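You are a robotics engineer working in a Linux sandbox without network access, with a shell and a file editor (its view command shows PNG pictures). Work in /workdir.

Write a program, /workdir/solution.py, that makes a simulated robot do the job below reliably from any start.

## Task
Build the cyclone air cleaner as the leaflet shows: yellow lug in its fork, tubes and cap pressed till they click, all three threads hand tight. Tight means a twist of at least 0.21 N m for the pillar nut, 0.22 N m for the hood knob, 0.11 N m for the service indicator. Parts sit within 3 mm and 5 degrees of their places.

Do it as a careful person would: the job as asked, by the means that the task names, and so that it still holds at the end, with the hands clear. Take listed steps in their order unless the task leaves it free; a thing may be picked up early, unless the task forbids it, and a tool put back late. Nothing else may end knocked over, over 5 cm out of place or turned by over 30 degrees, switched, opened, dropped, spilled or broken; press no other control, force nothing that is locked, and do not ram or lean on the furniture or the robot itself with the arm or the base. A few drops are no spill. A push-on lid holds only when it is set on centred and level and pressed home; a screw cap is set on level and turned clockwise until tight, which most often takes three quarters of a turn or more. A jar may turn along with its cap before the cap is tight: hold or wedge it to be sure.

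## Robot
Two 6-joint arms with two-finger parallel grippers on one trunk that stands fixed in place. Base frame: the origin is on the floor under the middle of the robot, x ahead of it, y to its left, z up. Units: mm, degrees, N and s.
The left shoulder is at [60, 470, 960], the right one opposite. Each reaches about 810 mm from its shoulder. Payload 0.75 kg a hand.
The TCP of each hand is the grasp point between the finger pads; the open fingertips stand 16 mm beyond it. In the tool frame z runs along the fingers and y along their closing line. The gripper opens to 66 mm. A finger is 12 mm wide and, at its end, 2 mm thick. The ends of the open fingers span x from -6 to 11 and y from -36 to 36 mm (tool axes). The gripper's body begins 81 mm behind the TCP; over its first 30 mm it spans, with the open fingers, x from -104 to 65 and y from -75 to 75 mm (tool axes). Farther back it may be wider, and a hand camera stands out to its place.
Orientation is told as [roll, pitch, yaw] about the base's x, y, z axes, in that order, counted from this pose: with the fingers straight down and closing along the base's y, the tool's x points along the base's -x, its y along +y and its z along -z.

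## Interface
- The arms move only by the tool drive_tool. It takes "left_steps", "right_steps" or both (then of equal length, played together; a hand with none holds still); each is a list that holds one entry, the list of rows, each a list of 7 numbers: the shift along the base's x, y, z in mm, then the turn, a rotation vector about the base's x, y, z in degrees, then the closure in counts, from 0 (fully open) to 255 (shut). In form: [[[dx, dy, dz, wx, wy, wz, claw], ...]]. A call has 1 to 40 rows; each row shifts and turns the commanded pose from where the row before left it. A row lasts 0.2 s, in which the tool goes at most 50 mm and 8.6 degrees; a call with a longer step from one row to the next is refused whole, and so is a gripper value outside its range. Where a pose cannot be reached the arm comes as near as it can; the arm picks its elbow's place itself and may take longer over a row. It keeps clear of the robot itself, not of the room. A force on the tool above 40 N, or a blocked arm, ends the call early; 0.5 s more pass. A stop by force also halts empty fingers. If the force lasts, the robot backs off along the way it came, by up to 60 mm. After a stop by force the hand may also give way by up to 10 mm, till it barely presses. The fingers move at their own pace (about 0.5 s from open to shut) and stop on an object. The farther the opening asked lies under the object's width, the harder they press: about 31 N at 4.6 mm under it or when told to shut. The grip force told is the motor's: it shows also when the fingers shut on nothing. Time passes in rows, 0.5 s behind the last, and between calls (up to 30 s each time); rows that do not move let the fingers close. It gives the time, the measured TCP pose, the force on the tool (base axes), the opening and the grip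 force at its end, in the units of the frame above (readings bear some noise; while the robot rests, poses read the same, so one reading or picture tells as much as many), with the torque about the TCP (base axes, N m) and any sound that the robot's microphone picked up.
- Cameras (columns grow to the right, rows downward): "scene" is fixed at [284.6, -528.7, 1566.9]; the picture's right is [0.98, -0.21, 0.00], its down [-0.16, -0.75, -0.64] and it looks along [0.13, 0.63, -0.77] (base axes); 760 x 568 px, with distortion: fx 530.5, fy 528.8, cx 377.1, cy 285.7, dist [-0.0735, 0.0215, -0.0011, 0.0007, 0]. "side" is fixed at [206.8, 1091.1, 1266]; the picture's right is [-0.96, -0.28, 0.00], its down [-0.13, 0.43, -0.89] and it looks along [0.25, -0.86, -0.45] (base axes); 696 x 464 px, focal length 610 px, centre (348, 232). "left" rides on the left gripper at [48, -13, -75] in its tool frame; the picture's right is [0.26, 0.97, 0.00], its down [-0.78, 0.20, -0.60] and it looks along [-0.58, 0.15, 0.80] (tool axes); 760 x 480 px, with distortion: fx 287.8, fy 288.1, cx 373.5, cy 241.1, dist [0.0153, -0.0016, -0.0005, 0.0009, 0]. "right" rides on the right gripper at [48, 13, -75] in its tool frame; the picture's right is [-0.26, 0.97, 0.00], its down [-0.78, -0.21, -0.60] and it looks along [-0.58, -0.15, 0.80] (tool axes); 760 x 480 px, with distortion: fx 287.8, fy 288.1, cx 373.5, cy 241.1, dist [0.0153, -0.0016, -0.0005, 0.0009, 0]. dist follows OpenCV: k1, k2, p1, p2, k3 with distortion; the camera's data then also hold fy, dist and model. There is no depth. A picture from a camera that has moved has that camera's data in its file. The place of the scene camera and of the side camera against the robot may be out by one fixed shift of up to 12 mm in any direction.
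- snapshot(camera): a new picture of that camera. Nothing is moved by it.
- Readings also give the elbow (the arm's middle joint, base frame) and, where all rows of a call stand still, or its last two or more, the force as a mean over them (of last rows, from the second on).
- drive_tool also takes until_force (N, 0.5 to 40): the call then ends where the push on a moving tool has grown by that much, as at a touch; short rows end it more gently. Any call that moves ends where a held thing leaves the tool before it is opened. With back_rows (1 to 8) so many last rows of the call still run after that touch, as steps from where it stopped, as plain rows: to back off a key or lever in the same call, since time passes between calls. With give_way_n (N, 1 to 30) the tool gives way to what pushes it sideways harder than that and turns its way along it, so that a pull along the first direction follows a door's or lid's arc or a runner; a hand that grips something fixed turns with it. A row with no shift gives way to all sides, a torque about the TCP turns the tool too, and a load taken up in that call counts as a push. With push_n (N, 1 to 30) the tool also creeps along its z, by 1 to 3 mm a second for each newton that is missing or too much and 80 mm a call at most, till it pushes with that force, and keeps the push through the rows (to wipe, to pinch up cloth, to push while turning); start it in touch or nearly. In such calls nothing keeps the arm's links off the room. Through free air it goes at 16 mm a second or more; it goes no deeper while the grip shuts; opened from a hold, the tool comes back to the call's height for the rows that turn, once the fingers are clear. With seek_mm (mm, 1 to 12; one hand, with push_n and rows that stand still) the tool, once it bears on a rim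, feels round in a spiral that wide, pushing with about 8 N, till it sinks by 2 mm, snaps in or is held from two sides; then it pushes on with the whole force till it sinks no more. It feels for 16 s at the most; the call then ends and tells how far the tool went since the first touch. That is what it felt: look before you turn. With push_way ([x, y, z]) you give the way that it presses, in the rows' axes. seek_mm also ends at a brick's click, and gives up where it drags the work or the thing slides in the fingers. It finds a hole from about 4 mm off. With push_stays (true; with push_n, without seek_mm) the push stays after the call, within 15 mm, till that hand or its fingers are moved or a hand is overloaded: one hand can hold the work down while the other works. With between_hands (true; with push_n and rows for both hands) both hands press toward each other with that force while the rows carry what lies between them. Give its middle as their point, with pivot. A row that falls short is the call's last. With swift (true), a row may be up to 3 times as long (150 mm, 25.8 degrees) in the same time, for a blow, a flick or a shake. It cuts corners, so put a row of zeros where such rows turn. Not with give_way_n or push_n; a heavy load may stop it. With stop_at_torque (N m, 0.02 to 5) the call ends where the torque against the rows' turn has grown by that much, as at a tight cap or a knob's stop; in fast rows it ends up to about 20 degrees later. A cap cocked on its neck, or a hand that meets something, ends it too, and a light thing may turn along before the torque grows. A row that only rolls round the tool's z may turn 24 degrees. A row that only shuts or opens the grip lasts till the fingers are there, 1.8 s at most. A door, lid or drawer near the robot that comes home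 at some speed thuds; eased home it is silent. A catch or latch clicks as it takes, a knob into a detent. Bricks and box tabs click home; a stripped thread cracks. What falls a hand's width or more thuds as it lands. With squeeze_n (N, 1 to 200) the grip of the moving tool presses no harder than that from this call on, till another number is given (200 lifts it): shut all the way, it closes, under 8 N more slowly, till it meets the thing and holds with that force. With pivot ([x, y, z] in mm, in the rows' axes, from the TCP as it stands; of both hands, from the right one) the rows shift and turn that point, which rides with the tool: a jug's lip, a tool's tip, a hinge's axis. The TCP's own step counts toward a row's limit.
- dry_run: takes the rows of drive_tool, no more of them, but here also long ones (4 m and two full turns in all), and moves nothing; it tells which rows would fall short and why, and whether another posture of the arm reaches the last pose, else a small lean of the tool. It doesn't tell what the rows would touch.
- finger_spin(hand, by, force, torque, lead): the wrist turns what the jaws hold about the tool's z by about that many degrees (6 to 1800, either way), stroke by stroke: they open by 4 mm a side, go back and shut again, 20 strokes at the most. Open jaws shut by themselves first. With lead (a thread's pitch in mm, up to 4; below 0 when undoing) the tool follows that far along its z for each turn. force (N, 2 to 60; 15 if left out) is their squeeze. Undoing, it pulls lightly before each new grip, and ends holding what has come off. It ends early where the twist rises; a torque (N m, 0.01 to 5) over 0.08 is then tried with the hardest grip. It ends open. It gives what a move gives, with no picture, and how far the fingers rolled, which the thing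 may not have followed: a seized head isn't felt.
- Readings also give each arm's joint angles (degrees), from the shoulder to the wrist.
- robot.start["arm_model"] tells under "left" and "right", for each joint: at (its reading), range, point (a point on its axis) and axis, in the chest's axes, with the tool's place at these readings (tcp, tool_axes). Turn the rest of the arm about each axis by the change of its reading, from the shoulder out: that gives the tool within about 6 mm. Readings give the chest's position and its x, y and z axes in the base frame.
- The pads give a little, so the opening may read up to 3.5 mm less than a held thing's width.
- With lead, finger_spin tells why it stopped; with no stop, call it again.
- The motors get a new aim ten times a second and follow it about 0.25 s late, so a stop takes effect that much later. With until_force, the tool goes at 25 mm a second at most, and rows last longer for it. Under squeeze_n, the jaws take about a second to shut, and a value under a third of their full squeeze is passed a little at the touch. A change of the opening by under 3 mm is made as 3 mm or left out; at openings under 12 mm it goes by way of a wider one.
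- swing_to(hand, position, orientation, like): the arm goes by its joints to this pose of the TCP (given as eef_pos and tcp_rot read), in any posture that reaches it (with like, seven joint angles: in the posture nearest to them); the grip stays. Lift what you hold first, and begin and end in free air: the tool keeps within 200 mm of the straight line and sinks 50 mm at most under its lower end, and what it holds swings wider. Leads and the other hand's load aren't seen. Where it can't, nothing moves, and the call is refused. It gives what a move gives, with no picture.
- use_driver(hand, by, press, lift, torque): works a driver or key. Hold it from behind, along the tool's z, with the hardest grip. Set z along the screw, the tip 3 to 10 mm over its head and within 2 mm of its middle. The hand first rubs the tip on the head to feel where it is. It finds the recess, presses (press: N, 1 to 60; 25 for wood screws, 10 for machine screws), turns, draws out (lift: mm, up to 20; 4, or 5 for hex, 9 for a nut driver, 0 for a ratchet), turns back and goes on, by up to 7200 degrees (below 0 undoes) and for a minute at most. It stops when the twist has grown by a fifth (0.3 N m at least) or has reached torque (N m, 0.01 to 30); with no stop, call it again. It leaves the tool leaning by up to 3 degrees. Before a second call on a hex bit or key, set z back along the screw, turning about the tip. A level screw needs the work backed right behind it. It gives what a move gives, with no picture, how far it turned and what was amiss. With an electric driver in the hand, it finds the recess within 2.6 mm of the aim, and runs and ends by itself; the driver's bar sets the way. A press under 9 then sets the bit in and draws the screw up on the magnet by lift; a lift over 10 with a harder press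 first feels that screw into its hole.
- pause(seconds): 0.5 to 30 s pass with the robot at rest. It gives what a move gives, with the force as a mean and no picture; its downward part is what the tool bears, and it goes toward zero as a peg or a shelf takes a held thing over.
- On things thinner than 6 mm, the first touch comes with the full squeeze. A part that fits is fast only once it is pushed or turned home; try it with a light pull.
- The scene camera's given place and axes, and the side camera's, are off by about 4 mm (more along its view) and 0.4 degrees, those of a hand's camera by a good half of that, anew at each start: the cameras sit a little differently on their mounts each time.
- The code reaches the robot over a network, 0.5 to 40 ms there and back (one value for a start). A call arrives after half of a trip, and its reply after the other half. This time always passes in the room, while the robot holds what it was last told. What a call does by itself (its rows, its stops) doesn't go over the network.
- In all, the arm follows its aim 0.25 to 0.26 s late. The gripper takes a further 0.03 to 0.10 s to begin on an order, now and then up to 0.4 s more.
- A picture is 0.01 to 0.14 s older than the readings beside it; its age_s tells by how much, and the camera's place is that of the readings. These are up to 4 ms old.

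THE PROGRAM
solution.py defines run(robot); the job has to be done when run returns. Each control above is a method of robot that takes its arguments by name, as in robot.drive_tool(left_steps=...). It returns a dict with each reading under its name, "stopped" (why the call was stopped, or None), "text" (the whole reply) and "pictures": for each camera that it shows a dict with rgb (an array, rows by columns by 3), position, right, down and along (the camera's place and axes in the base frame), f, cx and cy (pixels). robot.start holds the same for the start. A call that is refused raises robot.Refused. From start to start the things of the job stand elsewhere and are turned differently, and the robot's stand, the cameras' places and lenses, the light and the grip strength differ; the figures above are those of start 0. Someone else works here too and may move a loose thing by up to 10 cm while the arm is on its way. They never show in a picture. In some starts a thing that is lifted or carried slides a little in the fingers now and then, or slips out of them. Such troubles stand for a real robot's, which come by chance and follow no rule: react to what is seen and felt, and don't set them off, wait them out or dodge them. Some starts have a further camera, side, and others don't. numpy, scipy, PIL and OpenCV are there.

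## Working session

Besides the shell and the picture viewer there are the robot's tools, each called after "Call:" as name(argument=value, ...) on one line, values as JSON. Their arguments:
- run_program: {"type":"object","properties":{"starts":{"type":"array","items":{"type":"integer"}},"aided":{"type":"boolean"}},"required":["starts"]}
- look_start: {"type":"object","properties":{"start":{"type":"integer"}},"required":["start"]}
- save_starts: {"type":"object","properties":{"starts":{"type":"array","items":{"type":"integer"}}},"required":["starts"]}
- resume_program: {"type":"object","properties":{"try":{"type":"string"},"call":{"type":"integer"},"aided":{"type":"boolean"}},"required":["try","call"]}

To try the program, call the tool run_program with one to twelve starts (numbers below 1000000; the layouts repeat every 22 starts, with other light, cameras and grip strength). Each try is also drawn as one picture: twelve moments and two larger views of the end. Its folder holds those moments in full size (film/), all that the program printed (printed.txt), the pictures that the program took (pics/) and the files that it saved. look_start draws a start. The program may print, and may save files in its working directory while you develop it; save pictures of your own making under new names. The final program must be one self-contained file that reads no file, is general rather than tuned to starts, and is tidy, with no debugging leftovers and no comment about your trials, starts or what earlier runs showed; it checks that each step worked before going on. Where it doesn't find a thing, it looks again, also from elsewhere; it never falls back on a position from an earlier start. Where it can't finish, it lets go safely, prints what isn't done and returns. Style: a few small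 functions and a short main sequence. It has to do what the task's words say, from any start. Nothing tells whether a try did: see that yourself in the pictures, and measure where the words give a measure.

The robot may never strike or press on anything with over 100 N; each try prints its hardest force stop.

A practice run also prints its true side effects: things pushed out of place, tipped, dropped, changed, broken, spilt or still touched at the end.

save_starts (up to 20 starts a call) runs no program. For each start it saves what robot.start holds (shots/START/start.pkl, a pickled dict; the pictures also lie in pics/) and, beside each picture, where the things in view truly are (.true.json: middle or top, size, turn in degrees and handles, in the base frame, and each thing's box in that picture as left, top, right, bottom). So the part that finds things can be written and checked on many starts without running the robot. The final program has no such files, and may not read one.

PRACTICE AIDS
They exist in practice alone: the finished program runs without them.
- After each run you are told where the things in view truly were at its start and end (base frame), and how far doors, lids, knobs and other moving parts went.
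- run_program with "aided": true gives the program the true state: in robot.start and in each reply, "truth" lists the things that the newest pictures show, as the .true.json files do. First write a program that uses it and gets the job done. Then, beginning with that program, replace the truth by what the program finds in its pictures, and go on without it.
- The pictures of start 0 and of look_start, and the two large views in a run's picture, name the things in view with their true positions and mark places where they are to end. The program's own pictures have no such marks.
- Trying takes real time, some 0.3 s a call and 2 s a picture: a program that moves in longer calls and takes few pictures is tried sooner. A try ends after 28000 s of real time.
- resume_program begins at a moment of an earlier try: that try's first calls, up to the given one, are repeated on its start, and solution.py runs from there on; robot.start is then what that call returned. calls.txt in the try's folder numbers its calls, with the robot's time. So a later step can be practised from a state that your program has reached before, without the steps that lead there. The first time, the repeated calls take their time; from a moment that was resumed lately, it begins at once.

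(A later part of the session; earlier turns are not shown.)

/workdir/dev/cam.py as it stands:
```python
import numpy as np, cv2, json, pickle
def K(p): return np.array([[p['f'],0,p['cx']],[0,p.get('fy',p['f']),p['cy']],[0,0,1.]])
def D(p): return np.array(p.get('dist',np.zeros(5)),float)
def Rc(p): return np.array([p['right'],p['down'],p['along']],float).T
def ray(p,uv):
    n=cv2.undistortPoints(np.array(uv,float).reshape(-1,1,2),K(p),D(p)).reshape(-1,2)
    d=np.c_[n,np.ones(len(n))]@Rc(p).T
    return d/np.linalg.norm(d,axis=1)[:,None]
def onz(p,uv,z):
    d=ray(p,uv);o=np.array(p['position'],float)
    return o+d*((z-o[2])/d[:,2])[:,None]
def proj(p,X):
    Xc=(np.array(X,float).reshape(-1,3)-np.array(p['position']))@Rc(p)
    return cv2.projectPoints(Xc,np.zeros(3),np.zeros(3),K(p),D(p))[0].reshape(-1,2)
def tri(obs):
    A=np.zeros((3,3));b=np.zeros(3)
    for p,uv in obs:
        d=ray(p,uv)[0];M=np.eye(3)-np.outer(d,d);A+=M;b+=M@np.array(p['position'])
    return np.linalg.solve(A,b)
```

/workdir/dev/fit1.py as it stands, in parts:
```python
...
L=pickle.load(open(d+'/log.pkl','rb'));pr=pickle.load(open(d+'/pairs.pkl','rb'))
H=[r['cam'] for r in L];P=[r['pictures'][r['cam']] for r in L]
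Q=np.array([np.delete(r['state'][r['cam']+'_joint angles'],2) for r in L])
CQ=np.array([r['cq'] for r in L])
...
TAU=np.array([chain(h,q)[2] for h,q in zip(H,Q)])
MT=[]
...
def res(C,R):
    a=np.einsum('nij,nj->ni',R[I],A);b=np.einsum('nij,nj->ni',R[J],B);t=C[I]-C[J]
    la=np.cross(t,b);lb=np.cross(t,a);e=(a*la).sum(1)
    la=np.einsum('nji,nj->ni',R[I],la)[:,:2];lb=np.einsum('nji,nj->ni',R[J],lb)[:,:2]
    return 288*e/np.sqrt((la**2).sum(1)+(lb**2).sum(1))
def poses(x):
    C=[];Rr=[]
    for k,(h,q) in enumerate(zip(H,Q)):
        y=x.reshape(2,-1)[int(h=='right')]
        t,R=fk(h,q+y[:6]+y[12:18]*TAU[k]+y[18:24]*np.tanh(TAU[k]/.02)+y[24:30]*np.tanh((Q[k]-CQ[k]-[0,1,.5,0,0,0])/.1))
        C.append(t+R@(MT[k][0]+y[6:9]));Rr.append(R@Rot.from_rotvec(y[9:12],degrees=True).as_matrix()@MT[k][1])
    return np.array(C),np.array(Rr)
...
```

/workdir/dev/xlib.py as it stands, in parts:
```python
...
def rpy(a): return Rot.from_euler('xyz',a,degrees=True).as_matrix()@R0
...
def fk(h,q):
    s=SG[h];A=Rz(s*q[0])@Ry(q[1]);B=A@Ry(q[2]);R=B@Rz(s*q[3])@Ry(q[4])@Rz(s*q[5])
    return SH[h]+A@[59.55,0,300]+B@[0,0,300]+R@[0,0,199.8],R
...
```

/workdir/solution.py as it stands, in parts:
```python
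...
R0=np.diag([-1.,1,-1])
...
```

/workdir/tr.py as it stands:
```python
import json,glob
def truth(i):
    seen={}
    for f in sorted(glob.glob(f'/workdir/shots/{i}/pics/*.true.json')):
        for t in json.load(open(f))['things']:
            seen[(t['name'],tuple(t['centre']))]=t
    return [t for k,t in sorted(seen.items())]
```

```bash
cd /workdir/dev; cat > fit3.py <<'E'
import fit1
from fit1 import *
Q0=Q.copy();QE=Q.copy();QC=Q.copy()
for h in('left','right'):
    k=[i for i in range(len(L)) if H[i]==h]
    m=Rot.from_matrix([MT[i][1] for i in k]).mean().as_matrix();o=np.array([48,13*SG[h],-75.])
    m=Rot.from_matrix([rpy(L[i]['state'][h+'_tcp_rot']).T@Rc(P[i]) for i in k]).mean().as_matrix()
    for i in k:
        s=L[i]['state']
        R=Rot.from_matrix(Rc(P[i])).as_matrix()@m.T
        for out,t,R in((QC,P[i]['position']-R@o,R),(QE,np.array(s[h+'_eef_pos']),rpy(s[h+'_tcp_rot']))):
            f=lambda q:np.r_[fk(h,q)[0]-t,Rot.from_matrix(fk(h,q)[1]@R.T).as_rotvec()*100]
            out[i]=least_squares(f,Q0[i]).x
        MT[i]=(o,m)
    print(h,'E-Q',(QE-Q0)[k].mean(0),(QE-Q0)[k].std(0),'C-Q',(QC-Q0)[k].mean(0),(QC-Q0)[k].std(0),'C-E',(QC-QE)[k].mean(0),(QC-QE)[k].std(0))
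for i in range(4,16): print(Q0[i]-CQ[i],(QE-Q0)[i],(QC-QE)[i],P[i]['age_s'])
x=np.zeros(60)
for nm,QQ in(('joint',Q0),('eef',QE),('cam',QC)):
  Q[:]=QQ
  for name,sig in (('off',[3]*6+[3]*3+[.3]*3+[1e-4]*18),('fric',[3]*6+[3]*3+[.3]*3+[2]*6+[1]*12)):
    sig=np.tile(sig,2);fs=.5;x[sig<1e-3]=0
    def f(x):
        r=res(*poses(x));return np.r_[np.sign(r)*fs*np.sqrt(np.log1p((r/fs)**2)),.3*x/sig]
    x=least_squares(f,x,x_scale=sig,max_nfev=20).x
    r=abs(res(*poses(x)));print(nm,name,np.round(np.percentile(r,[25,50,75,90]),3).tolist())
    if name=='fric':print(x.reshape(2,30)[0]);print(x.reshape(2,30)[1])
E
time python3 fit3.py ../runs/004_start0
```

```text
left E-Q [-0.01 -0.01  0.01 -0.02 -0.03  0.05] [0.04 0.05 0.06 0.07 0.06 0.05] C-Q [ 0.09  0.02 -0.04 -0.07 -0.    0.15] [0.06 0.1  0.17 0.08 0.1  0.08] C-E [ 0.1   0.03 -0.04 -0.05  0.02  0.09] [0.06 0.12 0.19 0.08 0.13 0.11]
right E-Q [ 0.   -0.01  0.   -0.01 -0.01  0.05] [0.04 0.04 0.06 0.05 0.07 0.05] C-Q [ 0.03 -0.11  0.08  0.04 -0.03  0.06] [0.04 0.06 0.12 0.04 0.06 0.03] C-E [ 0.02 -0.1   0.08  0.05 -0.01  0.01] [0.04 0.07 0.12 0.05 0.07 0.06]
[-0.17  0.12  1.45 -0.25 -0.52 -0.14] [ 0.01 -0.04 -0.01 -0.08 -0.05  0.06] [ 0.04  0.06 -0.07 -0.04  0.03  0.05] 0.045
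[ 0.17  2.1  -0.09  0.25  0.07  0.29] [ 0.02 -0.03 -0.05  0.03  0.08  0.07] [ 0.12  0.09 -0.07 -0.05  0.02  0.1 ] 0.041
[-0.22  1.59  0.   -0.28  0.16 -0.36] [ 0.04  0.06 -0.02 -0.04  0.02  0.04] [ 0.04  0.04 -0.07  0.    0.03  0.08] 0.037
[-0.01  0.38  0.89  0.1  -0.18  0.48] [-0.04 -0.02  0.05  0.05 -0.08  0.02] [ 0.11  0.21 -0.37 -0.12  0.23  0.11] 0.037
[-0.01  1.72  0.03 -0.3  -0.35  0.04] [-0.   -0.06  0.05  0.02  0.02 -0.02] [ 0.12  0.04 -0.02 -0.05 -0.04  0.14] 0.027
[ 0.03  0.47 -0.26  0.47  0.69 -0.5 ] [ 0.03 -0.03 -0.03 -0.   -0.04  0.05] [ 0.02  0.09 -0.07 -0.12 -0.03  0.07] 0.041
[ 0.4   1.39 -0.1  -0.47 -0.24  0.37] [-0.1   0.01 -0.02  0.11  0.05  0.06] [ 0.26  0.04  0.02 -0.02 -0.07  0.27] 0.024
[-0.09  0.18  1.19  0.32  0.09 -0.17] [ 0.05 -0.03  0.02  0.02 -0.08  0.03] [ 0.13  0.23 -0.39 -0.03  0.28  0.13] 0.039
[ 0.16  0.48  0.03 -0.03  0.29 -0.13] [-0.   -0.06  0.05 -0.04 -0.04  0.04] [ 0.05  0.08 -0.12 -0.05  0.11  0.08] 0.039
[ 0.19  1.29 -0.01 -0.24 -0.47 -0.02] [ 0.05  0.02  0.03 -0.12 -0.05  0.08] [ 0.06 -0.13  0.14 -0.03 -0.07  0.05] 0.034
[-0.17  0.33  0.91  0.28 -0.2  -0.36] [ 0.    0.01 -0.06 -0.05  0.    0.06] [ 0.09 -0.2   0.26 -0.09 -0.15  0.2 ] 0.023
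[-0.04  1.33  0.06  0.36  0.32  0.35] [-0.03 -0.1   0.08 -0.06 -0.09  0.07] [ 0.12  0.07 -0.02 -0.14 -0.03  0.12] 0.052
joint off [0.148, 0.323, 0.592, 0.983]
joint fric [0.128, 0.29, 0.537, 0.874]
[-0.02  0.18  0.06 -0.64  0.17  0.44  0.12  2.99  0.21  0.15 -0.31 -0.03 -0.    0.02 -0.04 -0.44  0.05 -4.38  0.    0.02  0.01  0.02 -0.02  0.16  0.02  0.02  0.    0.05 -0.01  0.03]
[-0.65  0.19 -0.02  2.49 -0.67 -1.63 -1.41  1.44 -1.86 -0.07 -0.09 -0.03 -0.   -0.02  0.04 -0.49 -0.14  2.39  0.    0.02 -0.    0.05 -0.    0.04 -0.02 -0.01  0.03  0.01  0.09 -0.02]
eef off [0.099, 0.217, 0.417, 0.705]
eef fric [0.087, 0.196, 0.392, 0.684]
[ 0.09  0.44 -0.41 -0.67  0.12  0.4   0.62  3.19  0.74  0.13 -0.32 -0.03 -0.   -0.    0.08 -0.23 -0.09  2.77  0.    0.05 -0.05  0.02  0.    0.    0.01  0.01  0.    0.02  0.01 -0.01]
[-0.64 -0.15  0.11  2.52 -0.67 -1.62 -1.34  1.76 -0.5  -0.01 -0.07 -0.03  0.    0.02  0.05  0.08 -0.16 -2.29  0.   -0.02  0.01  0.02  0.01  0.15 -0.   -0.01 -0.   -0.    0.04 -0.02]
cam off [0.11, 0.247, 0.472, 0.799]
cam fric [0.098, 0.218, 0.413, 0.705]
[ 0.03  0.27 -0.19 -0.62  0.15  0.36  0.97  2.96  0.59  0.1  -0.33 -0.03 -0.    0.01  0.04 -0.13 -0.28 -2.23 -0.    0.03 -0.02  0.01  0.02  0.08  0.05  0.01  0.01  0.04  0.02  0.04]
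[-0.6  -0.03 -0.08  2.44 -0.59 -1.51 -1.35  2.07  0.15 -0.06 -0.15 -0.04  0.   -0.    0.09  0.22 -0.1  -2.27  0.   -0.   -0.01  0.03  0.01  0.14 -0.01 -0.02  0.   -0.02  0.03 -0.01]
real	0m54.807s
user	1m10.624s
sys	0m0.615s
```

```bash
cd /workdir
cd dev; cat > an1.py <<'E'
from fit1 import *
def jac(h,q):
    t,R=fk(h,q);Jm=[]
    for j in range(6):
        t2,R2=fk(h,q+np.eye(6)[j]*.01);Jm.append(np.r_[(t2-t)/1000,Rot.from_matrix(R2@R.T).as_rotvec()]/np.radians(.01))
    return np.array(Jm).T
T=np.array([jac(h,q).T@np.r_[r['state'][h+'_wrist_force'],r['state'][h+'_moment']] for h,q,r in zip(H,Q,L)])
dq=Q-CQ
im=np.full((520,1560,3),255,np.uint8)
for j in range(6):
    X=np.c_[dq[:,j],TAU[:,j],np.ones(len(Q))];c=np.linalg.lstsq(X,T[:,j],rcond=None)[0]
    print(j,'kp Nm/deg, grav, const',np.round(c,3).tolist(),'res',np.std(X@c-T[:,j]),'tau',TAU[:,j].min(),TAU[:,j].max(),'dq',dq[:,j].min(),dq[:,j].max())
    for row,xs in enumerate((TAU[:,j]+1e-6*np.arange(len(Q)),T[:,j])):
        for x,y,h in zip(xs,dq[:,j],H):
            cv2.circle(im,(int(j*260+10+240*(x-xs.min())/np.ptp(xs)),int(row*260+250-240*(y-dq[:,j].min())/np.ptp(dq[:,j]))),2,(0,0,255) if h=='left' else (255,0,0),-1)
        cv2.rectangle(im,(j*260+5,row*260+5),(j*260+255,row*260+255),(0,0,0))
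cv2.imwrite('../v/a.png',im)
E
python3 an1.py ../runs/004_start0; python3 -c "import matplotlib" ; pip list 2>/dev/null | head -30; which gcc g++
```

```text
0 kp Nm/deg, grav, const [0.364, 0.0, -0.025] res 0.27809673626863113 tau 0.0 0.0 dq -0.3645278110929766 0.4847130145760765
1 kp Nm/deg, grav, const [-0.037, 0.041, -0.111] res 0.39409702297610877 tau 3.9520051614750447 9.410719700696362 dq 0.09282409929371838 2.3831023309551256
2 kp Nm/deg, grav, const [1.584, -0.073, -0.425] res 0.49699016128428386 tau 2.981652308596658 4.307244379018297 dq -0.3740297713100489 1.534349842547151
3 kp Nm/deg, grav, const [-0.037, 0.198, 0.003] res 0.09229536605657437 tau -0.21524384896107074 0.22604098630042327 dq -0.7457275558558933 1.4063181878371722
4 kp Nm/deg, grav, const [-0.603, 0.915, 0.049] res 0.6861732923697224 tau -0.3238138790914901 0.5777259100731016 dq -0.6403861731905636 0.7317859929086588
5 kp Nm/deg, grav, const [0.021, -0.551, -0.001] res 0.02463981458508293 tau -0.018609589649825516 0.015422849767047064 dq -1.4612717614821165 0.5507890549042855Traceback (most recent call last):
  File "<string>", line 1, in <module>
    import matplotlib
ModuleNotFoundError: No module named 'matplotlib'
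which: no gcc in (/usr/local/sbin:/usr/local/bin:/usr/sbin:/usr/bin:/sbin:/bin)
which: no g++ in (/usr/local/sbin:/usr/local/bin:/usr/sbin:/usr/bin:/sbin:/bin)
```

View /workdir/v/a.png

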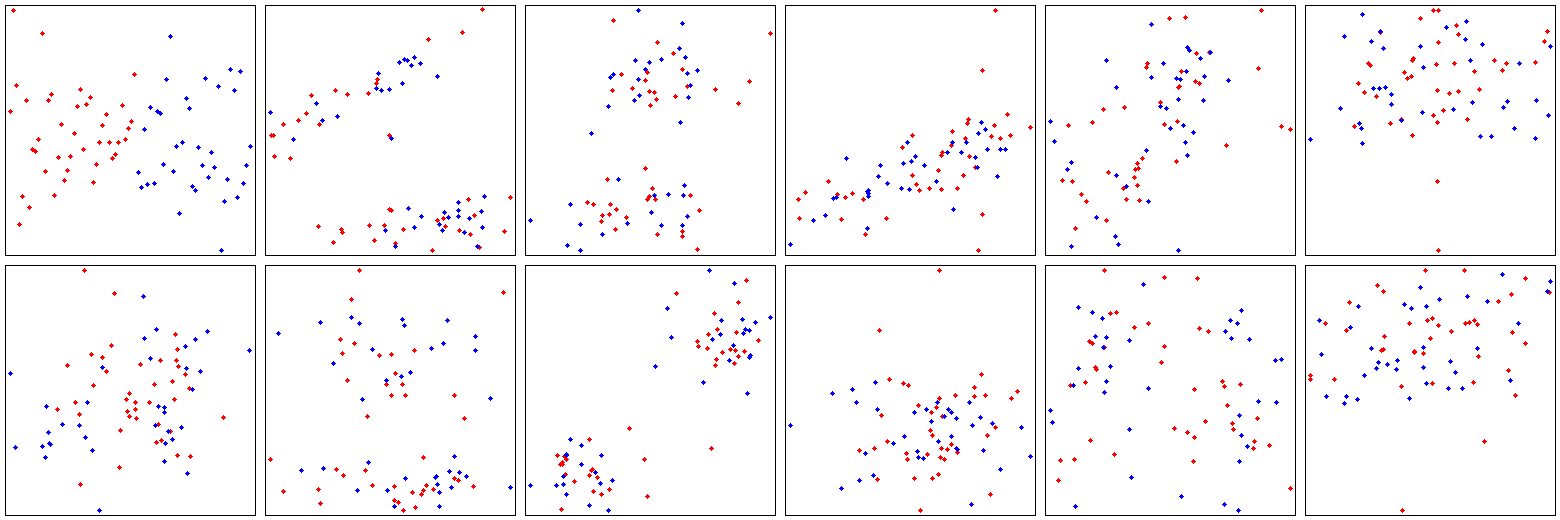

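```bash
cd /workdir/dev; cat > c0.py <<'E'
import numpy as np, cv2, pickle
from scipy.spatial.transform import Rotation as Rot
np.set_printoptions(precision=2,suppress=True,linewidth=200)
DOWN=np.diag([-1.,1,-1])
def Ry(a): a=np.radians(a);c,s=np.cos(a),np.sin(a);return np.array([[c,0,s],[0,1,0],[-s,0,c]])
def Rz(a): a=np.radians(a);c,s=np.cos(a),np.sin(a);return np.array([[c,-s,0],[s,c,0],[0,0,1]])
def Rx(a): a=np.radians(a);c,s=np.cos(a),np.sin(a);return np.array([[1,0,0],[0,c,-s],[0,s,c]])
def rpy(a): return Rot.from_euler('xyz',a,degrees=True).as_matrix()@DOWN
def unrpy(R): return Rot.from_matrix(R@DOWN).as_euler('xyz',degrees=True)
def rv(R): return Rot.from_matrix(R).as_rotvec(degrees=True)
def vr(v): return Rot.from_rotvec(v,degrees=True).as_matrix()
norm=np.linalg.norm
SH={'left':np.array([60,470,960.]),'right':np.array([60,-470,960.])};SG={'left':-1,'right':1}
MOUNT={'left':vr([-31.174,-23.975,72.481]),'right':vr([-25.718,-33.359,100.843])}
def chain(h,q):
    s=SG[h];A0=Rz(s*q[0]);A=A0@Ry(q[1]);B=A@Ry(q[2]);C=B@Rz(s*q[3]);R=C@Ry(q[4])@Rz(s*q[5])
    e=SH[h]+A@[59.55,0,300];w=e+B[:,2]*300;t=w+R[:,2]*199.8
    return t,R,np.array([s*A0[:,2],A[:,1],B[:,1],s*B[:,2],C[:,1],s*R[:,2]]),np.array([SH[h],SH[h],e,w,w,w])
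def fk(h,q): return chain(h,q)[:2]
def jac(h,q):
    t,R,ax,pt=chain(h,q);return np.vstack([np.cross(ax,t-pt).T*np.pi/180,ax.T])
def grav(h,q):
    t,R,ax,pt=chain(h,q);e,w=pt[2],pt[3]
    ms=[(1,.8,(SH[h]+e)/2),(2,.7,(e+w)/2),(5,.9,w+R@[-5,0,90])]
    return sum((np.arange(6)<=k)*m*(np.cross(c-pt,[0,0,-9.81e-3])*ax).sum(1) for k,m,c in ms)
def ik(h,p,R,lim=True):
    s=SG[h];w=np.array(p)-R[:,2]*199.8-SH[h];d=norm(w);a=np.hypot(59.55,300);off=np.degrees(np.arctan2(59.55,300))
    if d>602 or d<150: return None
    q1=np.degrees(np.arctan2(w[1],w[0]));bend=np.degrees(np.arccos((d*d-a*a-9e4)/(600*a)))
    q2=np.degrees(np.arctan2(np.hypot(w[0],w[1]),w[2])-np.arccos((a*a+d*d-9e4)/(2*a*d)))-off;q3=bend+off
    M=(Rz(q1)@Ry(q2+q3)).T@R
    q=np.array([s*q1,q2,q3,s*np.degrees(np.arctan2(M[1,2],M[0,2])),np.degrees(np.arccos(M[2,2])),s*np.degrees(np.arctan2(M[2,1],-M[2,0]))])
    if lim and (q[1]>69 or q[4]>124 or abs(q[5])>172): return None
    return q
def band(h,q):
    t=grav(h,q)
    return t*[0,.15,.135,1.5,.7,0],np.array([.22,0,0,.2,.3,.3])+abs(t)*[0,.1,.15,0,0,0]
LOG=[];MOV=[]
def save(): pickle.dump(LOG,open('log.pkl','wb'));pickle.dump(MOV,open('mov.pkl','wb'))
class Arm:
    def __init__(s,robot,n,cal=np.zeros(12)):
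        s.r=robot;s.n=n;s.cal=np.array(cal,float);s.off=s.cal[:6];s.claw=0;s.take(robot.start);s.aim=s.q.copy();s.res=np.zeros((3,6))
    def take(s,r):
        s.last=r;q=np.delete(r[s.n+'_joint angles'],2);t,R=fk(s.n,q)
        w=np.array([1,1,1,2,2,2.]);e=np.r_[r[s.n+'_eef_pos']-t,rv(rpy(r[s.n+'_tcp_rot'])@R.T)]
        s.q=q+np.linalg.lstsq(np.vstack([jac(s.n,q)*w[:,None],2*np.eye(6)]),np.r_[e*w,np.zeros(6)],rcond=None)[0]
        s.p,s.R=fk(s.n,s.q+s.off);s.gap=r[s.n+'_finger_gap'];s.F=np.array(r.get(s.n+'_mean force',r[s.n+'_wrist_force']))
        return r
    def swing(s,p,R):
        q=ik(s.n,p,R)-s.off;q-=band(s.n,q)[0];t,R=fk(s.n,q)
        s.take(s.r.swing_to(hand=s.n,position=t.tolist(),orientation=unrpy(R).tolist(),like=np.insert(q,2,0).tolist()));s.aim=q
    def send(s,aims,**k):
        rows=[];t0,R0=fk(s.n,s.aim)
        for a in aims:
            t,R=fk(s.n,a);rows.append([*(t-t0).tolist(),*rv(R@R0.T).tolist(),s.claw]);t0,R0=t,R
        q0=s.q;a0=s.aim
        for i in range(0,len(rows),40): r=s.take(s.r.drive_tool(**{s.n+'_steps':[rows[i:i+40]]},**k))
        s.aim=aims[-1];MOV.append((s.n,q0,a0,s.q,s.aim,len(aims),{k:v for k,v in r.items() if k not in('pictures','truth')}))
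        ex=extra(r)
        if ex: print('   !',s.n,ex)
        return r
    def go(s,p,R=None,step=30,F=(0,0,0),rest=0,**k):
        R=s.R if R is None else R;p=np.array(p,float);w=rv(R@s.R.T)
        n=int(max(1,np.ceil(norm(p-s.p)/step),np.ceil(norm(w)/5)));aims=[];q=s.q;bias=s.aim-s.q;d=np.zeros(6,int);q0=q
        for i in range(1,n+1):
            q2=ik(s.n,s.p+(p-s.p)*i/n,vr(w*i/n)@s.R,False)-s.off
            mv=abs(q2-q)>[.04,.04,.06,.15,.1,.3];d=np.where(mv,np.sign(q2-q),d).astype(int)
            c,hw=band(s.n,q2);bias=np.where(d!=0,-c+d*hw+s.res[d,range(6)],bias);aims.append(q2+bias);q=q2
        r=s.send(aims+aims[-1:]*rest,**k)
        s.res[d,range(6)]+=np.clip(.6*(q-s.q),-.3,.3)*(d!=0)
        return r
    def fine(s,p,R=None,tol=.7,step=30):
        R=s.R if R is None else R;es=[]
        for i in range(8):
            s.go(p,R,step);es.append(norm(s.p-p))
            if es[-1]<tol: break
        return np.array(es),norm(rv(R@s.R.T))
    def grip(s,c,**k): s.claw=c;return s.send([s.aim],**k)
    def snap(s,tag='',cam=None):
        s.take(s.r.pause(seconds=.5))
        r=s.r.snapshot(camera=cam or s.n);r['tag']=tag;r['cam']=cam or s.n;r['state']={k:v for k,v in s.last.items() if k not in('pictures','truth')};r['cq']=s.aim;r['q']=s.q;r['tcp']=(s.p,s.R)
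        r['pose']=(s.p+s.R@([48,13*SG[s.n],-75]+s.cal[6:9]),s.R@vr(s.cal[9:12])@MOUNT[s.n]);LOG.append(r);return r
def extra(r):
    std=('eef_pos','tcp_rot','wrist_force','moment','finger_gap','grasp_force','joint angles','elbow','mean force','z of')
    return {k:v for k,v in r.items() if v is not None and not k.endswith(std) and k not in('text','time','pictures','truth','chest position','chest axes')}
CAL0={'left':[0.04,0.44,-0.12,-0.64,0.05,0.4,1.0,2.8,1.0,0.1,-0.34,-0.03],'right':[-0.66,0.17,0.25,2.48,-0.77,-1.6,-1.05,1.6,-1.2,-0.1,-0.16,-0.03]}
def radial(h,p,lean=0,roll=0,side=0):
    d=np.array(p)-SH[h];return Rz(np.degrees(np.arctan2(d[1],d[0])))@Rx(side)@Ry(-lean)@Rz(roll)@DOWN
E
cat > x3.py <<'E'
def view(A,tgt,lean,roll,dist,tag,side=0):
    R=radial(A.n,tgt,lean,roll,side);p=np.array(tgt)-R@np.array([48-.35*dist,0,-75+.94*dist])
    if ik(A.n,p,R) is None: print('noik',tag);return
    A.swing(p,R);A.snap(tag)
def run(robot):
    L=Arm(robot,'left',CAL0['left']);R=Arm(robot,'right',CAL0['right'])
    rng=np.random.default_rng(1)
    R.swing([330,-330,1000],rpy([0,0,20]))
    for c in ([520,230,950],[380,200,850]):
        c=np.array(c,float);Rm=radial('left',c);L.swing(c,Rm)
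        for sc in (30,30,30,10,10,10,3,3,3,3,1.5,1.5,1.5,1.5):
            print(sc,L.fine(c+rng.uniform(-1,1,3)*sc,Rm))
    for ro in(-70,0,70): view(L,[390,280,752],0,ro,135,'tubes')
    view(L,[390,280,752],30,0,150,'tubes')
    L.swing([400,400,950],rpy([0,0,0]))
    for ro in(-70,0,70): view(L,[500,570,790],0,ro,170,'elems')
    view(L,[500,570,790],35,0,190,'elems')
    L.swing([500,500,950],rpy([0,0,0]))
    for ro in(-70,0,70): view(L,[647,532,790],10,ro,170,'head')
    view(L,[647,532,810],30,0,190,'head')
    L.swing([500,400,980],rpy([0,0,0]))
    for ro in(-90,-40,0,40,90): view(L,[602,262,790],10,ro,200,'can')
    view(L,[602,262,790],40,0,250,'can');view(L,[540,170,790],15,0,170,'port')
    L.swing([500,300,980],rpy([0,0,0]));view(L,[660,350,800],15,-40,180,'outlet')
    L.swing([380,300,1000],rpy([0,0,0]))
    for tg,nm,le in(([340,-200,755],'ind',0),([400,-130,760],'washer',0),([450,-255,750],'capknob',0),([600,-179,751],'nut',20),([607,-1,760],'hood',35)):
        for ro in(-60,0,60): view(R,tg,le,ro,150 if nm!='hood' else 190,nm)
        view(R,tg,35,0,190,nm,side=15)
    R.swing([410,-20,830],rpy([0,0,90]))
    for c in (0,40,80,120,160,200,230,255):
        R.grip(c);R.snap('fing');print(c,R.gap,R.last['right_grasp_force'])
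    R.grip(0)
    R.swing([400,-160,950],rpy([0,-50,90]))
    for y in (0,-90,-150,60):
        L.swing([400,90,950],rpy([0,0,y]));L.snap('other');R.snap('gripper')
    save()
E
cat c0.py x3.py > ../solution.py
```

```text
(no output)
```

Call:
run_program(starts=[0])

```text
start 0: the program ran to its end; ended at 263 s after 313 calls; force stops 0; side effects: none; picture: runs/005_start0/film.png
truly, at the start (base frame, mm): cleaner canister middle [602.0, 262.0, 794.0], turned 57.0 degrees; safety element middle [514.0, 507.0, 769.0], turned -169.0 degrees; main element middle [487.0, 630.0, 782.0], turned 91.0 degrees; sealing washer middle [394.0, -118.0, 765.0], turned -81.0 degrees; cyclone head middle [647.0, 532.0, 786.0], turned -97.0 degrees; rain hood middle [607.0, -1.0, 758.0], turned -87.0 degrees; pillar nut middle [621.0, -179.0, 751.0], turned -130.0 degrees; hood knob middle [505.0, -251.0, 751.0], turned 6.0 degrees; service indicator middle [330.0, -194.0, 754.0], turned 91.0 degrees; transit cap middle [397.0, -257.0, 747.0], turned 86.0 degrees; swirl tube middle [346.0, 214.0, 752.0], turned -68.0 degrees; swirl tube middle [409.0, 343.0, 752.0], turned -57.0 degrees; swirl tube middle [366.0, 115.0, 752.0], turned 45.0 degrees; swirl tube middle [346.0, 328.0, 752.0], turned -101.0 degrees; swirl tube middle [422.0, 236.0, 753.0], turned 178.0 degrees; swirl tube middle [394.0, 286.0, 753.0], turned 44.0 degrees
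truly, at the end (base frame, mm): cleaner canister middle [602.0, 262.0, 794.0], turned 57.0 degrees; safety element middle [514.0, 507.0, 769.0], turned -169.0 degrees; main element middle [487.0, 630.0, 782.0], turned 91.0 degrees; sealing washer middle [394.0, -118.0, 765.0], turned -81.0 degrees; cyclone head middle [647.0, 532.0, 786.0], turned -97.0 degrees; rain hood middle [607.0, -1.0, 758.0], turned -87.0 degrees; pillar nut middle [621.0, -179.0, 751.0], turned -130.0 degrees; hood knob middle [505.0, -251.0, 751.0], turned 6.0 degrees; service indicator middle [330.0, -194.0, 754.0], turned 91.0 degrees; transit cap middle [397.0, -257.0, 747.0], turned 86.0 degrees; swirl tube middle [346.0, 214.0, 752.0], turned -68.0 degrees; swirl tube middle [409.0, 343.0, 752.0], turned -57.0 degrees; swirl tube middle [366.0, 115.0, 752.0], turned 45.0 degrees; swirl tube middle [346.0, 328.0, 752.0], turned -101.0 degrees; swirl tube middle [422.0, 236.0, 753.0], turned 178.0 degrees; swirl tube middle [394.0, 286.0, 753.0], turned 44.0 degrees
30 (array([3.31, 0.93, 1.76, 0.69]), np.float64(0.30995344297212873))
30 (array([1.33, 0.7 , 1.87, 1.84, 0.84, 1.25, 1.09, 1.1 ]), np.float64(0.10609262570575209))
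30 (array([0.56]), np.float64(0.25009622250861163))
10 (array([0.41]), np.float64(0.18152887637402337))
10 (array([1.58, 0.89, 1.86, 1.47, 1.05, 1.14, 0.91, 1.53]), np.float64(0.20807344886621412))
10 (array([0.7 , 0.31]), np.float64(0.1863355472530412))
3 (array([1.87, 1.58, 4.01, 1.64, 2.9 , 1.53, 3.28, 0.55]), np.float64(0.24898639422680235))
3 (array([2.37, 0.83, 0.7 ]), np.float64(0.13495042650612007))
3 (array([3.33, 2.74, 1.55, 1.44, 1.02, 2.18, 0.34]), np.float64(0.3033939304837179))
3 (array([0.6]), np.float64(0.17466723021531985))
1.5 (array([2.32, 4.31, 3.31, 1.2 , 1.87, 1.3 , 1.57, 1.35]), np.float64(0.34606959523954667))
1.5 (array([2.37, 1.66, 1.54, 1.94, 1.71, 1.61, 1.64, 1.14]), np.float64(0.16616964919936142))
1.5 (array([1.37, 2.03, 1.51, 1.97, 0.44]), np.float64(0.08595213605592437))
1.5 (array([2.83, 1.79, 1.61, 2.97, 1.98, 2.81, 1.62, 1.29]), np.float64(0.3087386746127018))
30 (array([1.53, 1.38, 1.04, 0.52]), np.float64(0.2308502691404397))
30 (array([0.78, 0.69]), np.float64(0.33215718086281326))
30 (array([0.77, 1.78, 1.64, 1.8 , 1.13, 0.98, 1.67, 0.96]), np.float64(0.49208103482390086))
10 (array([2.32, 0.9 , 2.6 , 3.35, 0.97, 0.73, 2.59, 1.59]), np.float64(0.18735831185463778))
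10 (array([2.55, 0.76, 2.06, 0.69]), np.float64(0.26583518292406))
10 (array([2.56, 2.26, 2.22, 0.4 ]), np.float64(0.18351572949644512))
3 (array([1.2 , 1.32, 0.36]), np.float64(0.06217568948937385))
3 (array([0.96, 0.7 , 1.57, 2.02, 3.31, 1.22, 1.1 , 2.44]), np.float64(0.5214726774349435))
3 (array([1.32, 1.16, 1.51, 0.13]), np.float64(0.16607407163241672))
3 (array([1.35, 0.69]), np.float64(0.14745346284495636))
1.5 (array([2.3 , 2.02, 0.67]), np.float64(0.09225391152975128))
1.5 (array([1.61, 1.2 , 1.36, 1.23, 0.91, 1.72, 2.44, 0.43]), np.float64(0.47581286055192734))
1.5 (array([0.88, 1.69, 2.06, 1.87, 1.3 , 1.12, 0.75, 0.91]), np.float64(0.5506538090399192))
1.5 (array([0.92, 1.36, 0.58]), np.float64(0.24824296346924088))
noik tubes
0 66.0 0.0
40 56.1 0.0
80 45.0 0.1
120 35.0 0.0
160 25.1 0.1
200 13.9 0.1
230 5.9 0.0
255 0.0 24.3
```

```bash
cd /workdir/dev; python3 -c "
from c0 import *
M=pickle.load(open('../runs/005_start0/mov.pkl','rb'))
for n,q0,a0,q,a,k,r in M[24:62]:
    print(k,'daim',(a-a0)[[0,1,2,4]],'dq',(q-q0)[[0,1,2,4]],'lag',(q-a)[[0,1,2,4]],np.array(r['left_joint angles'])[[0,1,3,5]],r['left_eef_pos'],r['left_wrist_force'])
L=pickle.load(open('../runs/005_start0/log.pkl','rb'))
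for r in L[-16:-8]: print(r['pictures']['right']['position'],r['state']['right_eef_pos'],r['state']['right_joint angles'])
"
```

```text
1 daim [-0.83 -2.72  2.17  0.1 ] dq [-0.66 -0.6   0.6   0.6 ] lag [ 0.09  2.17 -0.08 -0.03] [27.7 34.2 59.9 86.1] [516.7, 228.5, 953.8] [5.6, -3.0, 0.3]
1 daim [ 0.32 -0.11  0.06 -0.54] dq [-0.02 -0.16  0.24 -0.29] lag [-0.25  2.12  0.1   0.23] [27.7 34.  60.1 85.8] [516.7, 228.3, 954.0] [4.2, -1.4, -0.5]
1 daim [ 0.05 -0.02 -1.41 -0.08] dq [ 0.07 -0.05 -0.69 -0.2 ] lag [-0.22  2.08  0.83  0.11] [27.7 34.  59.4 85.6] [519.2, 226.1, 958.1] [0.6, 0.6, -1.3]
1 daim [0.01 0.04 1.33 0.07] dq [ 0.06 -0.06  0.47 -0.1 ] lag [-0.17  1.98 -0.04 -0.05] [27.8 33.9 59.9 85.5] [517.8, 226.3, 956.2] [5.8, -2.8, 0.5]
1 daim [-0.34  1.96  0.05  0.31] dq [-0.11  0.39  0.09  0.47] lag [0.06 0.41 0.   0.11] [27.7 34.3 60.  86. ] [516.3, 227.8, 952.2] [-0.9, 0.0, -0.6]
1 daim [ 0.33 -1.99 -0.01 -0.33] dq [-0.01 -0.22  0.11 -0.19] lag [-0.29  2.18  0.12  0.26] [27.7 34.1 60.1 85.8] [516.4, 227.5, 953.6] [3.9, -1.6, 0.6]
1 daim [ 0.04 -0.04 -1.08 -0.07] dq [ 0.23 -0.31 -0.29 -0.16] lag [-0.1   1.92  0.9   0.17] [27.9 33.8 59.8 85.6] [517.4, 225.8, 957.9] [0.2, 0.3, -1.5]
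1 daim [-0.34  1.86  1.08  0.04] dq [-0.02  0.21  0.16  0.  ] lag [ 0.22  0.27 -0.02  0.14] [27.9 34.  59.9 85.6] [517.0, 226.6, 955.1] [0.7, -0.1, 1.3]
1 daim [-0.24 -1.8  -1.1   0.39] dq [-0.25  0.05 -0.61  0.31] lag [0.21 2.12 0.48 0.05] [27.6 34.  59.4 86. ] [519.0, 227.3, 957.9] [-1.4, 0.0, -1.2]
1 daim [-0.03 -0.06  0.98 -0.07] dq [-0.03 -0.03  0.41 -0.18] lag [ 0.2   2.15 -0.1  -0.06] [27.6 34.  59.8 85.8] [518.1, 227.7, 956.0] [2.7, -1.7, -0.6]
1 daim [-0.01 -0.05  0.05  0.03] dq [-0.   -0.02  0.01  0.02] lag [ 0.21  2.18 -0.13 -0.07] [27.6 34.  59.8 85.8] [518.0, 227.8, 956.1] [3.1, -1.1, -0.3]
1 daim [-0.34  2.63 -1.6   0.13] dq [-0.53  0.5   0.02 -0.09] lag [ 0.02  0.05  1.49 -0.3 ] [27.1 34.5 59.8 85.7] [520.4, 232.0, 951.5] [-3.1, 1.4, 0.1]
1 daim [ 0.36  0.14 -0.3   0.16] dq [ 0.11  0.15 -0.21 -0.04] lag [-0.23  0.06  1.58 -0.49] [27.2 34.6 59.6 85.7] [520.8, 230.7, 951.2] [-3.8, 2.0, -0.9]
1 daim [ 0.04  0.05 -0.3   0.18] dq [ 0.06  0.42 -0.95  0.43] lag [-0.21  0.43  0.93 -0.25] [27.2 35.  58.6 86.1] [522.5, 229.5, 952.3] [-4.0, 2.7, -0.9]
1 daim [ 0.01 -2.08  1.38 -0.56] dq [ 0.09  0.   -0.03  0.13] lag [-0.12  2.51 -0.48  0.44] [27.3 35.1 58.6 86.2] [521.8, 228.9, 952.5] [5.5, -2.7, -0.4]
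1 daim [-0.3  -0.21  0.23 -0.15] dq [-0.02 -0.49  0.53 -0.2 ] lag [ 0.16  2.23 -0.18  0.39] [27.3 34.6 59.1 86. ] [520.8, 229.8, 954.2] [5.2, -1.8, 0.4]
1 daim [-0.04  2.08 -1.4  -0.05] dq [-0.04  0.32 -0.47 -0.33] lag [0.17 0.46 0.75 0.11] [27.3 34.9 58.7 85.7] [523.7, 228.8, 953.8] [-4.4, 2.5, -0.3]
1 daim [-0.03 -1.99  1.31  0.69] dq [-0.04  0.03 -0.04  0.73] lag [ 0.16  2.48 -0.6   0.16] [27.2 34.9 58.6 86.4] [521.6, 230.1, 953.7] [5.2, -2.2, -0.3]
1 daim [ 0.91 -0.68  0.71 -0.59] dq [ 0.47 -0.84  0.89 -0.32] lag [-0.29  2.32 -0.42  0.43] [27.7 34.1 59.5 86.1] [517.3, 226.8, 956.6] [5.3, -3.6, 0.9]
1 daim [-0.52  2.25 -0.   -0.32] dq [-0.16  0.43  0.21 -0.39] lag [ 0.06  0.51 -0.21  0.37] [27.5 34.5 59.7 85.7] [518.6, 228.1, 951.6] [0.4, -0.2, 1.3]
1 daim [ 0.41 -1.96 -1.29  0.04] dq [ 0.17  0.06 -1.12  0.19] lag [-0.18  2.53 -0.03  0.52] [27.7 34.6 58.6 85.9] [521.5, 225.9, 956.9] [0.2, -0.9, -2.5]
1 daim [-0.36 -0.11  1.31 -0.01] dq [-0.12 -0.48  0.83 -0.31] lag [ 0.06  2.16 -0.51  0.23] [27.6 34.1 59.4 85.6] [519.6, 226.7, 956.9] [5.3, -2.8, 0.4]
1 daim [0.31 2.   0.05 0.41] dq [0.01 0.39 0.11 0.29] lag [-0.24  0.55 -0.45  0.11] [27.6 34.5 59.6 85.9] [518.7, 227.9, 952.8] [0.2, 0.0, 0.5]
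1 daim [ 0.03 -1.82 -0.03 -0.32] dq [ 0.05 -0.02  0.14 -0.01] lag [-0.22  2.35 -0.28  0.41] [27.7 34.4 59.7 85.9] [518.1, 227.8, 952.2] [5.3, -2.5, 0.8]
1 daim [-0.02 -0.04 -1.02 -0.07] dq [ 0.03 -0.27 -0.07 -0.25] lag [-0.17  2.13  0.68  0.23] [27.7 34.2 59.6 85.6] [518.9, 227.0, 955.0] [0.5, -0.4, -1.1]
1 daim [-0.3   1.81 -0.06  0.31] dq [ 0.03 -0.01 -0.03  0.06] lag [ 0.15  0.31  0.71 -0.01] [27.7 34.2 59.6 85.7] [518.7, 226.8, 955.2] [-0.1, -0.1, 0.5]
1 daim [-0.05  0.12 -0.04  0.07] dq [-0.15  0.01  0.04 -0.1 ] lag [ 0.05  0.2   0.79 -0.18] [27.6 34.2 59.6 85.6] [519.4, 227.8, 954.9] [-0.3, -0.3, 1.6]
1 daim [-0.14  0.1  -0.21  0.13] dq [ 0.02  0.42 -0.3   0.48] lag [0.21 0.53 0.69 0.17] [27.6 34.6 59.3 86.1] [518.8, 227.9, 952.6] [-4.7, 2.5, -1.2]
1 daim [-0.08 -1.93  0.05 -0.27] dq [-0.09  0.01 -0.52  0.02] lag [0.2  2.47 0.13 0.47] [27.5 34.6 58.8 86.1] [520.9, 227.7, 955.2] [-0.1, 0.2, -1.8]
1 daim [-0.03 -0.16  1.16 -0.11] dq [-0.   -0.48  0.79 -0.09] lag [ 0.22  2.15 -0.24  0.49] [27.5 34.2 59.6 86. ] [518.4, 228.8, 955.4] [4.8, -2.4, 0.2]
1 daim [-0.04  1.94 -1.18 -0.1 ] dq [-0.07  0.01  0.03 -0.9 ] lag [ 0.2   0.22  0.97 -0.31] [27.4 34.2 59.6 85.1] [521.4, 228.1, 955.2] [-0.1, 0.8, 0.3]
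1 daim [ 0.03  0.13 -0.15  0.39] dq [ 0.03  0.43 -0.49  0.62] lag [ 0.2   0.53  0.63 -0.07] [27.4 34.6 59.1 85.7] [521.1, 228.2, 953.8] [-4.8, 2.9, -1.0]
1 daim [-0.   -1.93  1.19  0.11] dq [-0.06 -0.09  0.25  0.35] lag [ 0.14  2.36 -0.31  0.16] [27.4 34.5 59.4 86.1] [519.5, 229.7, 953.3] [5.4, -2.2, 0.6]
1 daim [ 0.43 -0.08 -0.02 -0.46] dq [ 0.19 -0.2   0.28 -0.26] lag [-0.1   2.24 -0.    0.36] [27.6 34.3 59.7 85.8] [518.6, 228.2, 953.7] [4.5, -1.2, 0.7]
1 daim [-0.44  1.88 -1.04  0.1 ] dq [-0.21  0.02 -0.07 -0.25] lag [0.14 0.39 0.96 0.01] [27.4 34.3 59.6 85.6] [520.4, 229.3, 953.8] [-3.5, 2.5, -0.5]
1 daim [ 0.5  -2.26  2.06 -0.62] dq [ 0.23 -0.4   1.01 -0.26] lag [-0.12  2.25 -0.09  0.37] [27.6 33.9 60.6 85.3] [516.8, 228.8, 952.1] [6.0, -3.0, 0.8]
1 daim [-0.02  0.01 -1.18  0.03] dq [ 0.05 -0.17 -0.24 -0.23] lag [-0.05  2.07  0.85  0.11] [27.6 33.7 60.4 85.1] [518.2, 227.5, 954.9] [-0.6, -0.1, -1.9]
1 daim [-0.29  1.84  0.01  0.27] dq [-0.12  0.17 -0.12  0.04] lag [ 0.12  0.39  0.72 -0.12] [27.5 33.9 60.2 85.1] [518.7, 228.1, 954.0] [-3.3, 1.6, 0.1]
[394.  -67.  915.6] [411.1, -20.9, 839.9] [52.8, 52.2, 0.0, 48.9, -2.4, 78.4, -35.9]
[394.8 -66.7 915.7] [411.5, -21.3, 839.9] [52.8, 52.7, 0.0, 47.9, -2.6, 79.3, -36.2]
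[395.2 -66.4 915. ] [412.2, -20.2, 839.3] [52.8, 52.7, 0.0, 48.0, -2.6, 78.8, -36.2]
[395.2 -66.4 914.8] [412.1, -20.4, 839.0] [52.8, 52.7, 0.0, 48.1, -2.6, 78.8, -36.2]
[395.1 -66.5 914.6] [412.0, -20.4, 839.0] [52.8, 52.7, 0.0, 48.1, -2.6, 78.8, -36.2]
[395.1 -66.5 914.5] [412.0, -20.4, 838.9] [52.8, 52.7, 0.0, 48.1, -2.6, 78.8, -36.2]
[395.2 -66.3 914.4] [411.9, -20.5, 838.8] [52.8, 52.7, 0.0, 48.0, -2.6, 78.9, -36.2]
[395.2 -66.4 914.4] [411.9, -20.6, 838.8] [52.8, 52.7, 0.0, 48.0, -2.6, 78.9, -36.2]
```

```bash
cd /workdir/dev; cat > x4.py <<'E'
def run(robot):
    L=Arm(robot,'left',CAL0['left']);T=[]
    def rec(k): T.append((L.last['time'],k,*L.aim,*L.q,*np.delete(L.last['left_joint angles'],2),*L.last['left_eef_pos'],*L.F))
    def wait(n):
        for i in range(n): L.take(robot.pause(seconds=.5));rec(0)
    c=[520,230,950];L.swing(c,radial('left',c));rec(1);wait(10)
    for j,n,st in((0,6,.1),(1,12,.15),(2,10,.15),(4,8,.12)):
        for sg,m in((1,n),(-1,2*n),(1,n)):
            for i in range(m):
                L.send([L.aim+np.eye(6)[j]*st*sg]);rec(1);wait(1)
            wait(3)
    np.save('T.npy',np.array(T))
E
cat c0.py x4.py > ../solution.py
```

```text
(no output)
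```

Call:
run_program(starts=[0,1], aided=true)

```text
start 0: the program ran to its end; ended at 299 s after 335 calls; force stops 0; side effects: none; picture: runs/006_start0/film.png
truly, at the start (base frame, mm): cleaner canister middle [602.0, 262.0, 794.0], turned 57.0 degrees; safety element middle [514.0, 507.0, 769.0], turned -169.0 degrees; main element middle [487.0, 630.0, 782.0], turned 91.0 degrees; sealing washer middle [394.0, -118.0, 765.0], turned -81.0 degrees; cyclone head middle [647.0, 532.0, 786.0], turned -97.0 degrees; rain hood middle [607.0, -1.0, 758.0], turned -87.0 degrees; pillar nut middle [621.0, -179.0, 751.0], turned -130.0 degrees; hood knob middle [505.0, -251.0, 751.0], turned 6.0 degrees; service indicator middle [330.0, -194.0, 754.0], turned 91.0 degrees; transit cap middle [397.0, -257.0, 747.0], turned 86.0 degrees; swirl tube middle [346.0, 214.0, 752.0], turned -68.0 degrees; swirl tube middle [409.0, 343.0, 752.0], turned -57.0 degrees; swirl tube middle [366.0, 115.0, 752.0], turned 45.0 degrees; swirl tube middle [346.0, 328.0, 752.0], turned -101.0 degrees; swirl tube middle [422.0, 236.0, 753.0], turned 178.0 degrees; swirl tube middle [394.0, 286.0, 753.0], turned 44.0 degrees
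truly, at the end (base frame, mm): cleaner canister middle [602.0, 262.0, 794.0], turned 57.0 degrees; safety element middle [514.0, 507.0, 769.0], turned -169.0 degrees; main element middle [487.0, 630.0, 782.0], turned 91.0 degrees; sealing washer middle [394.0, -118.0, 765.0], turned -81.0 degrees; cyclone head middle [647.0, 532.0, 786.0], turned -97.0 degrees; rain hood middle [607.0, -1.0, 758.0], turned -87.0 degrees; pillar nut middle [621.0, -179.0, 751.0], turned -130.0 degrees; hood knob middle [505.0, -251.0, 751.0], turned 6.0 degrees; service indicator middle [330.0, -194.0, 754.0], turned 91.0 degrees; transit cap middle [397.0, -257.0, 747.0], turned 86.0 degrees; swirl tube middle [346.0, 214.0, 752.0], turned -68.0 degrees; swirl tube middle [409.0, 343.0, 752.0], turned -57.0 degrees; swirl tube middle [366.0, 115.0, 752.0], turned 45.0 degrees; swirl tube middle [346.0, 328.0, 752.0], turned -101.0 degrees; swirl tube middle [422.0, 236.0, 753.0], turned 178.0 degrees; swirl tube middle [394.0, 286.0, 753.0], turned 44.0 degrees

start 1: the program ran to its end; ended at 307 s after 335 calls; force stops 0; side effects: none; picture: runs/006_start1/film.png
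truly, at the start (base frame, mm): cleaner canister middle [533.0, 202.0, 794.0], turned -91.0 degrees; safety element middle [373.0, 519.0, 769.0], turned -161.0 degrees; main element middle [372.0, 235.0, 782.0], turned 96.0 degrees; sealing washer middle [423.0, -190.0, 760.0], turned -67.0 degrees; cyclone head middle [639.0, 549.0, 786.0], turned -129.0 degrees; rain hood middle [615.0, -65.0, 758.0], turned -90.0 degrees; pillar nut middle [419.0, 118.0, 752.0], turned -92.0 degrees; hood knob middle [522.0, -271.0, 751.0], turned 170.0 degrees; service indicator middle [319.0, 38.0, 754.0], turned 4.0 degrees; transit cap middle [641.0, -218.0, 747.0], turned -35.0 degrees; swirl tube middle [322.0, -82.0, 752.0], turned -177.0 degrees; swirl tube middle [501.0, -37.0, 753.0], turned 158.0 degrees; swirl tube middle [320.0, -10.0, 752.0], turned -135.0 degrees; swirl tube middle [645.0, 92.0, 753.0], turned -59.0 degrees; swirl tube middle [432.0, -297.0, 753.0], turned 130.0 degrees; swirl tube middle [333.0, -274.0, 753.0], turned 75.0 degrees
truly, at the end (base frame, mm): cleaner canister middle [533.0, 202.0, 794.0], turned -91.0 degrees; safety element middle [373.0, 519.0, 769.0], turned -161.0 degrees; main element middle [372.0, 235.0, 782.0], turned 96.0 degrees; sealing washer middle [423.0, -190.0, 760.0], turned -67.0 degrees; cyclone head middle [639.0, 549.0, 786.0], turned -129.0 degrees; rain hood middle [615.0, -65.0, 758.0], turned -90.0 degrees; pillar nut middle [419.0, 118.0, 752.0], turned -92.0 degrees; hood knob middle [522.0, -271.0, 751.0], turned 170.0 degrees; service indicator middle [319.0, 38.0, 754.0], turned 4.0 degrees; transit cap middle [641.0, -218.0, 747.0], turned -35.0 degrees; swirl tube middle [322.0, -82.0, 752.0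], turned -177.0 degrees; swirl tube middle [501.0, -37.0, 753.0], turned 158.0 degrees; swirl tube middle [320.0, -10.0, 752.0], turned -135.0 degrees; swirl tube middle [645.0, 92.0, 753.0], turned -59.0 degrees; swirl tube middle [432.0, -297.0, 753.0], turned 130.0 degrees; swirl tube middle [333.0, -274.0, 753.0], turned 75.0 degrees
```

```bash
cd /workdir/dev; cat > plot.py <<'E'
import numpy as np,cv2
def plot(panels,fn,W=1400,H=200):
    im=np.full((H*len(panels),W,3),255,np.uint8);cols=[(0,0,255),(255,0,0),(0,150,0),(0,0,0),(200,0,200),(0,160,200)]
    for k,(title,series) in enumerate(panels):
        xs=np.concatenate([s[0] for s in series]);ys=np.concatenate([s[1] for s in series])
        for s,c in zip(series,cols):
            p=np.c_[40+(W-50)*(s[0]-xs.min())/np.ptp(xs),k*H+H-8-(H-16)*(s[1]-ys.min())/max(np.ptp(ys),1e-9)].astype(np.int32)
            cv2.polylines(im,[p],False,c,1,cv2.LINE_AA)
        cv2.putText(im,'%s %.2f..%.2f  x %.1f..%.1f'%(title,ys.min(),ys.max(),xs.min(),xs.max()),(2,k*H+14),0,.45,(0,0,0));cv2.line(im,(0,k*H),(W,k*H),(0,0,0))
    cv2.imwrite(fn,im)
E
ls ../runs; python3 -c "
from plot import *
import glob
P=[]
Ts=[np.load(f) for f in sorted(glob.glob('../runs/*/T.npy'))]
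for j in (0,1,2,4):
    P.append((str(j),[(np.arange(len(Ts[0])),Ts[0][:,2+j])]+[(np.arange(len(T)),T[:,8+j]) for T in Ts]))
plot(P,'../v/a.png')"
```

```text
003_start0
004_start0
005_start0
006_start0
006_start1
```

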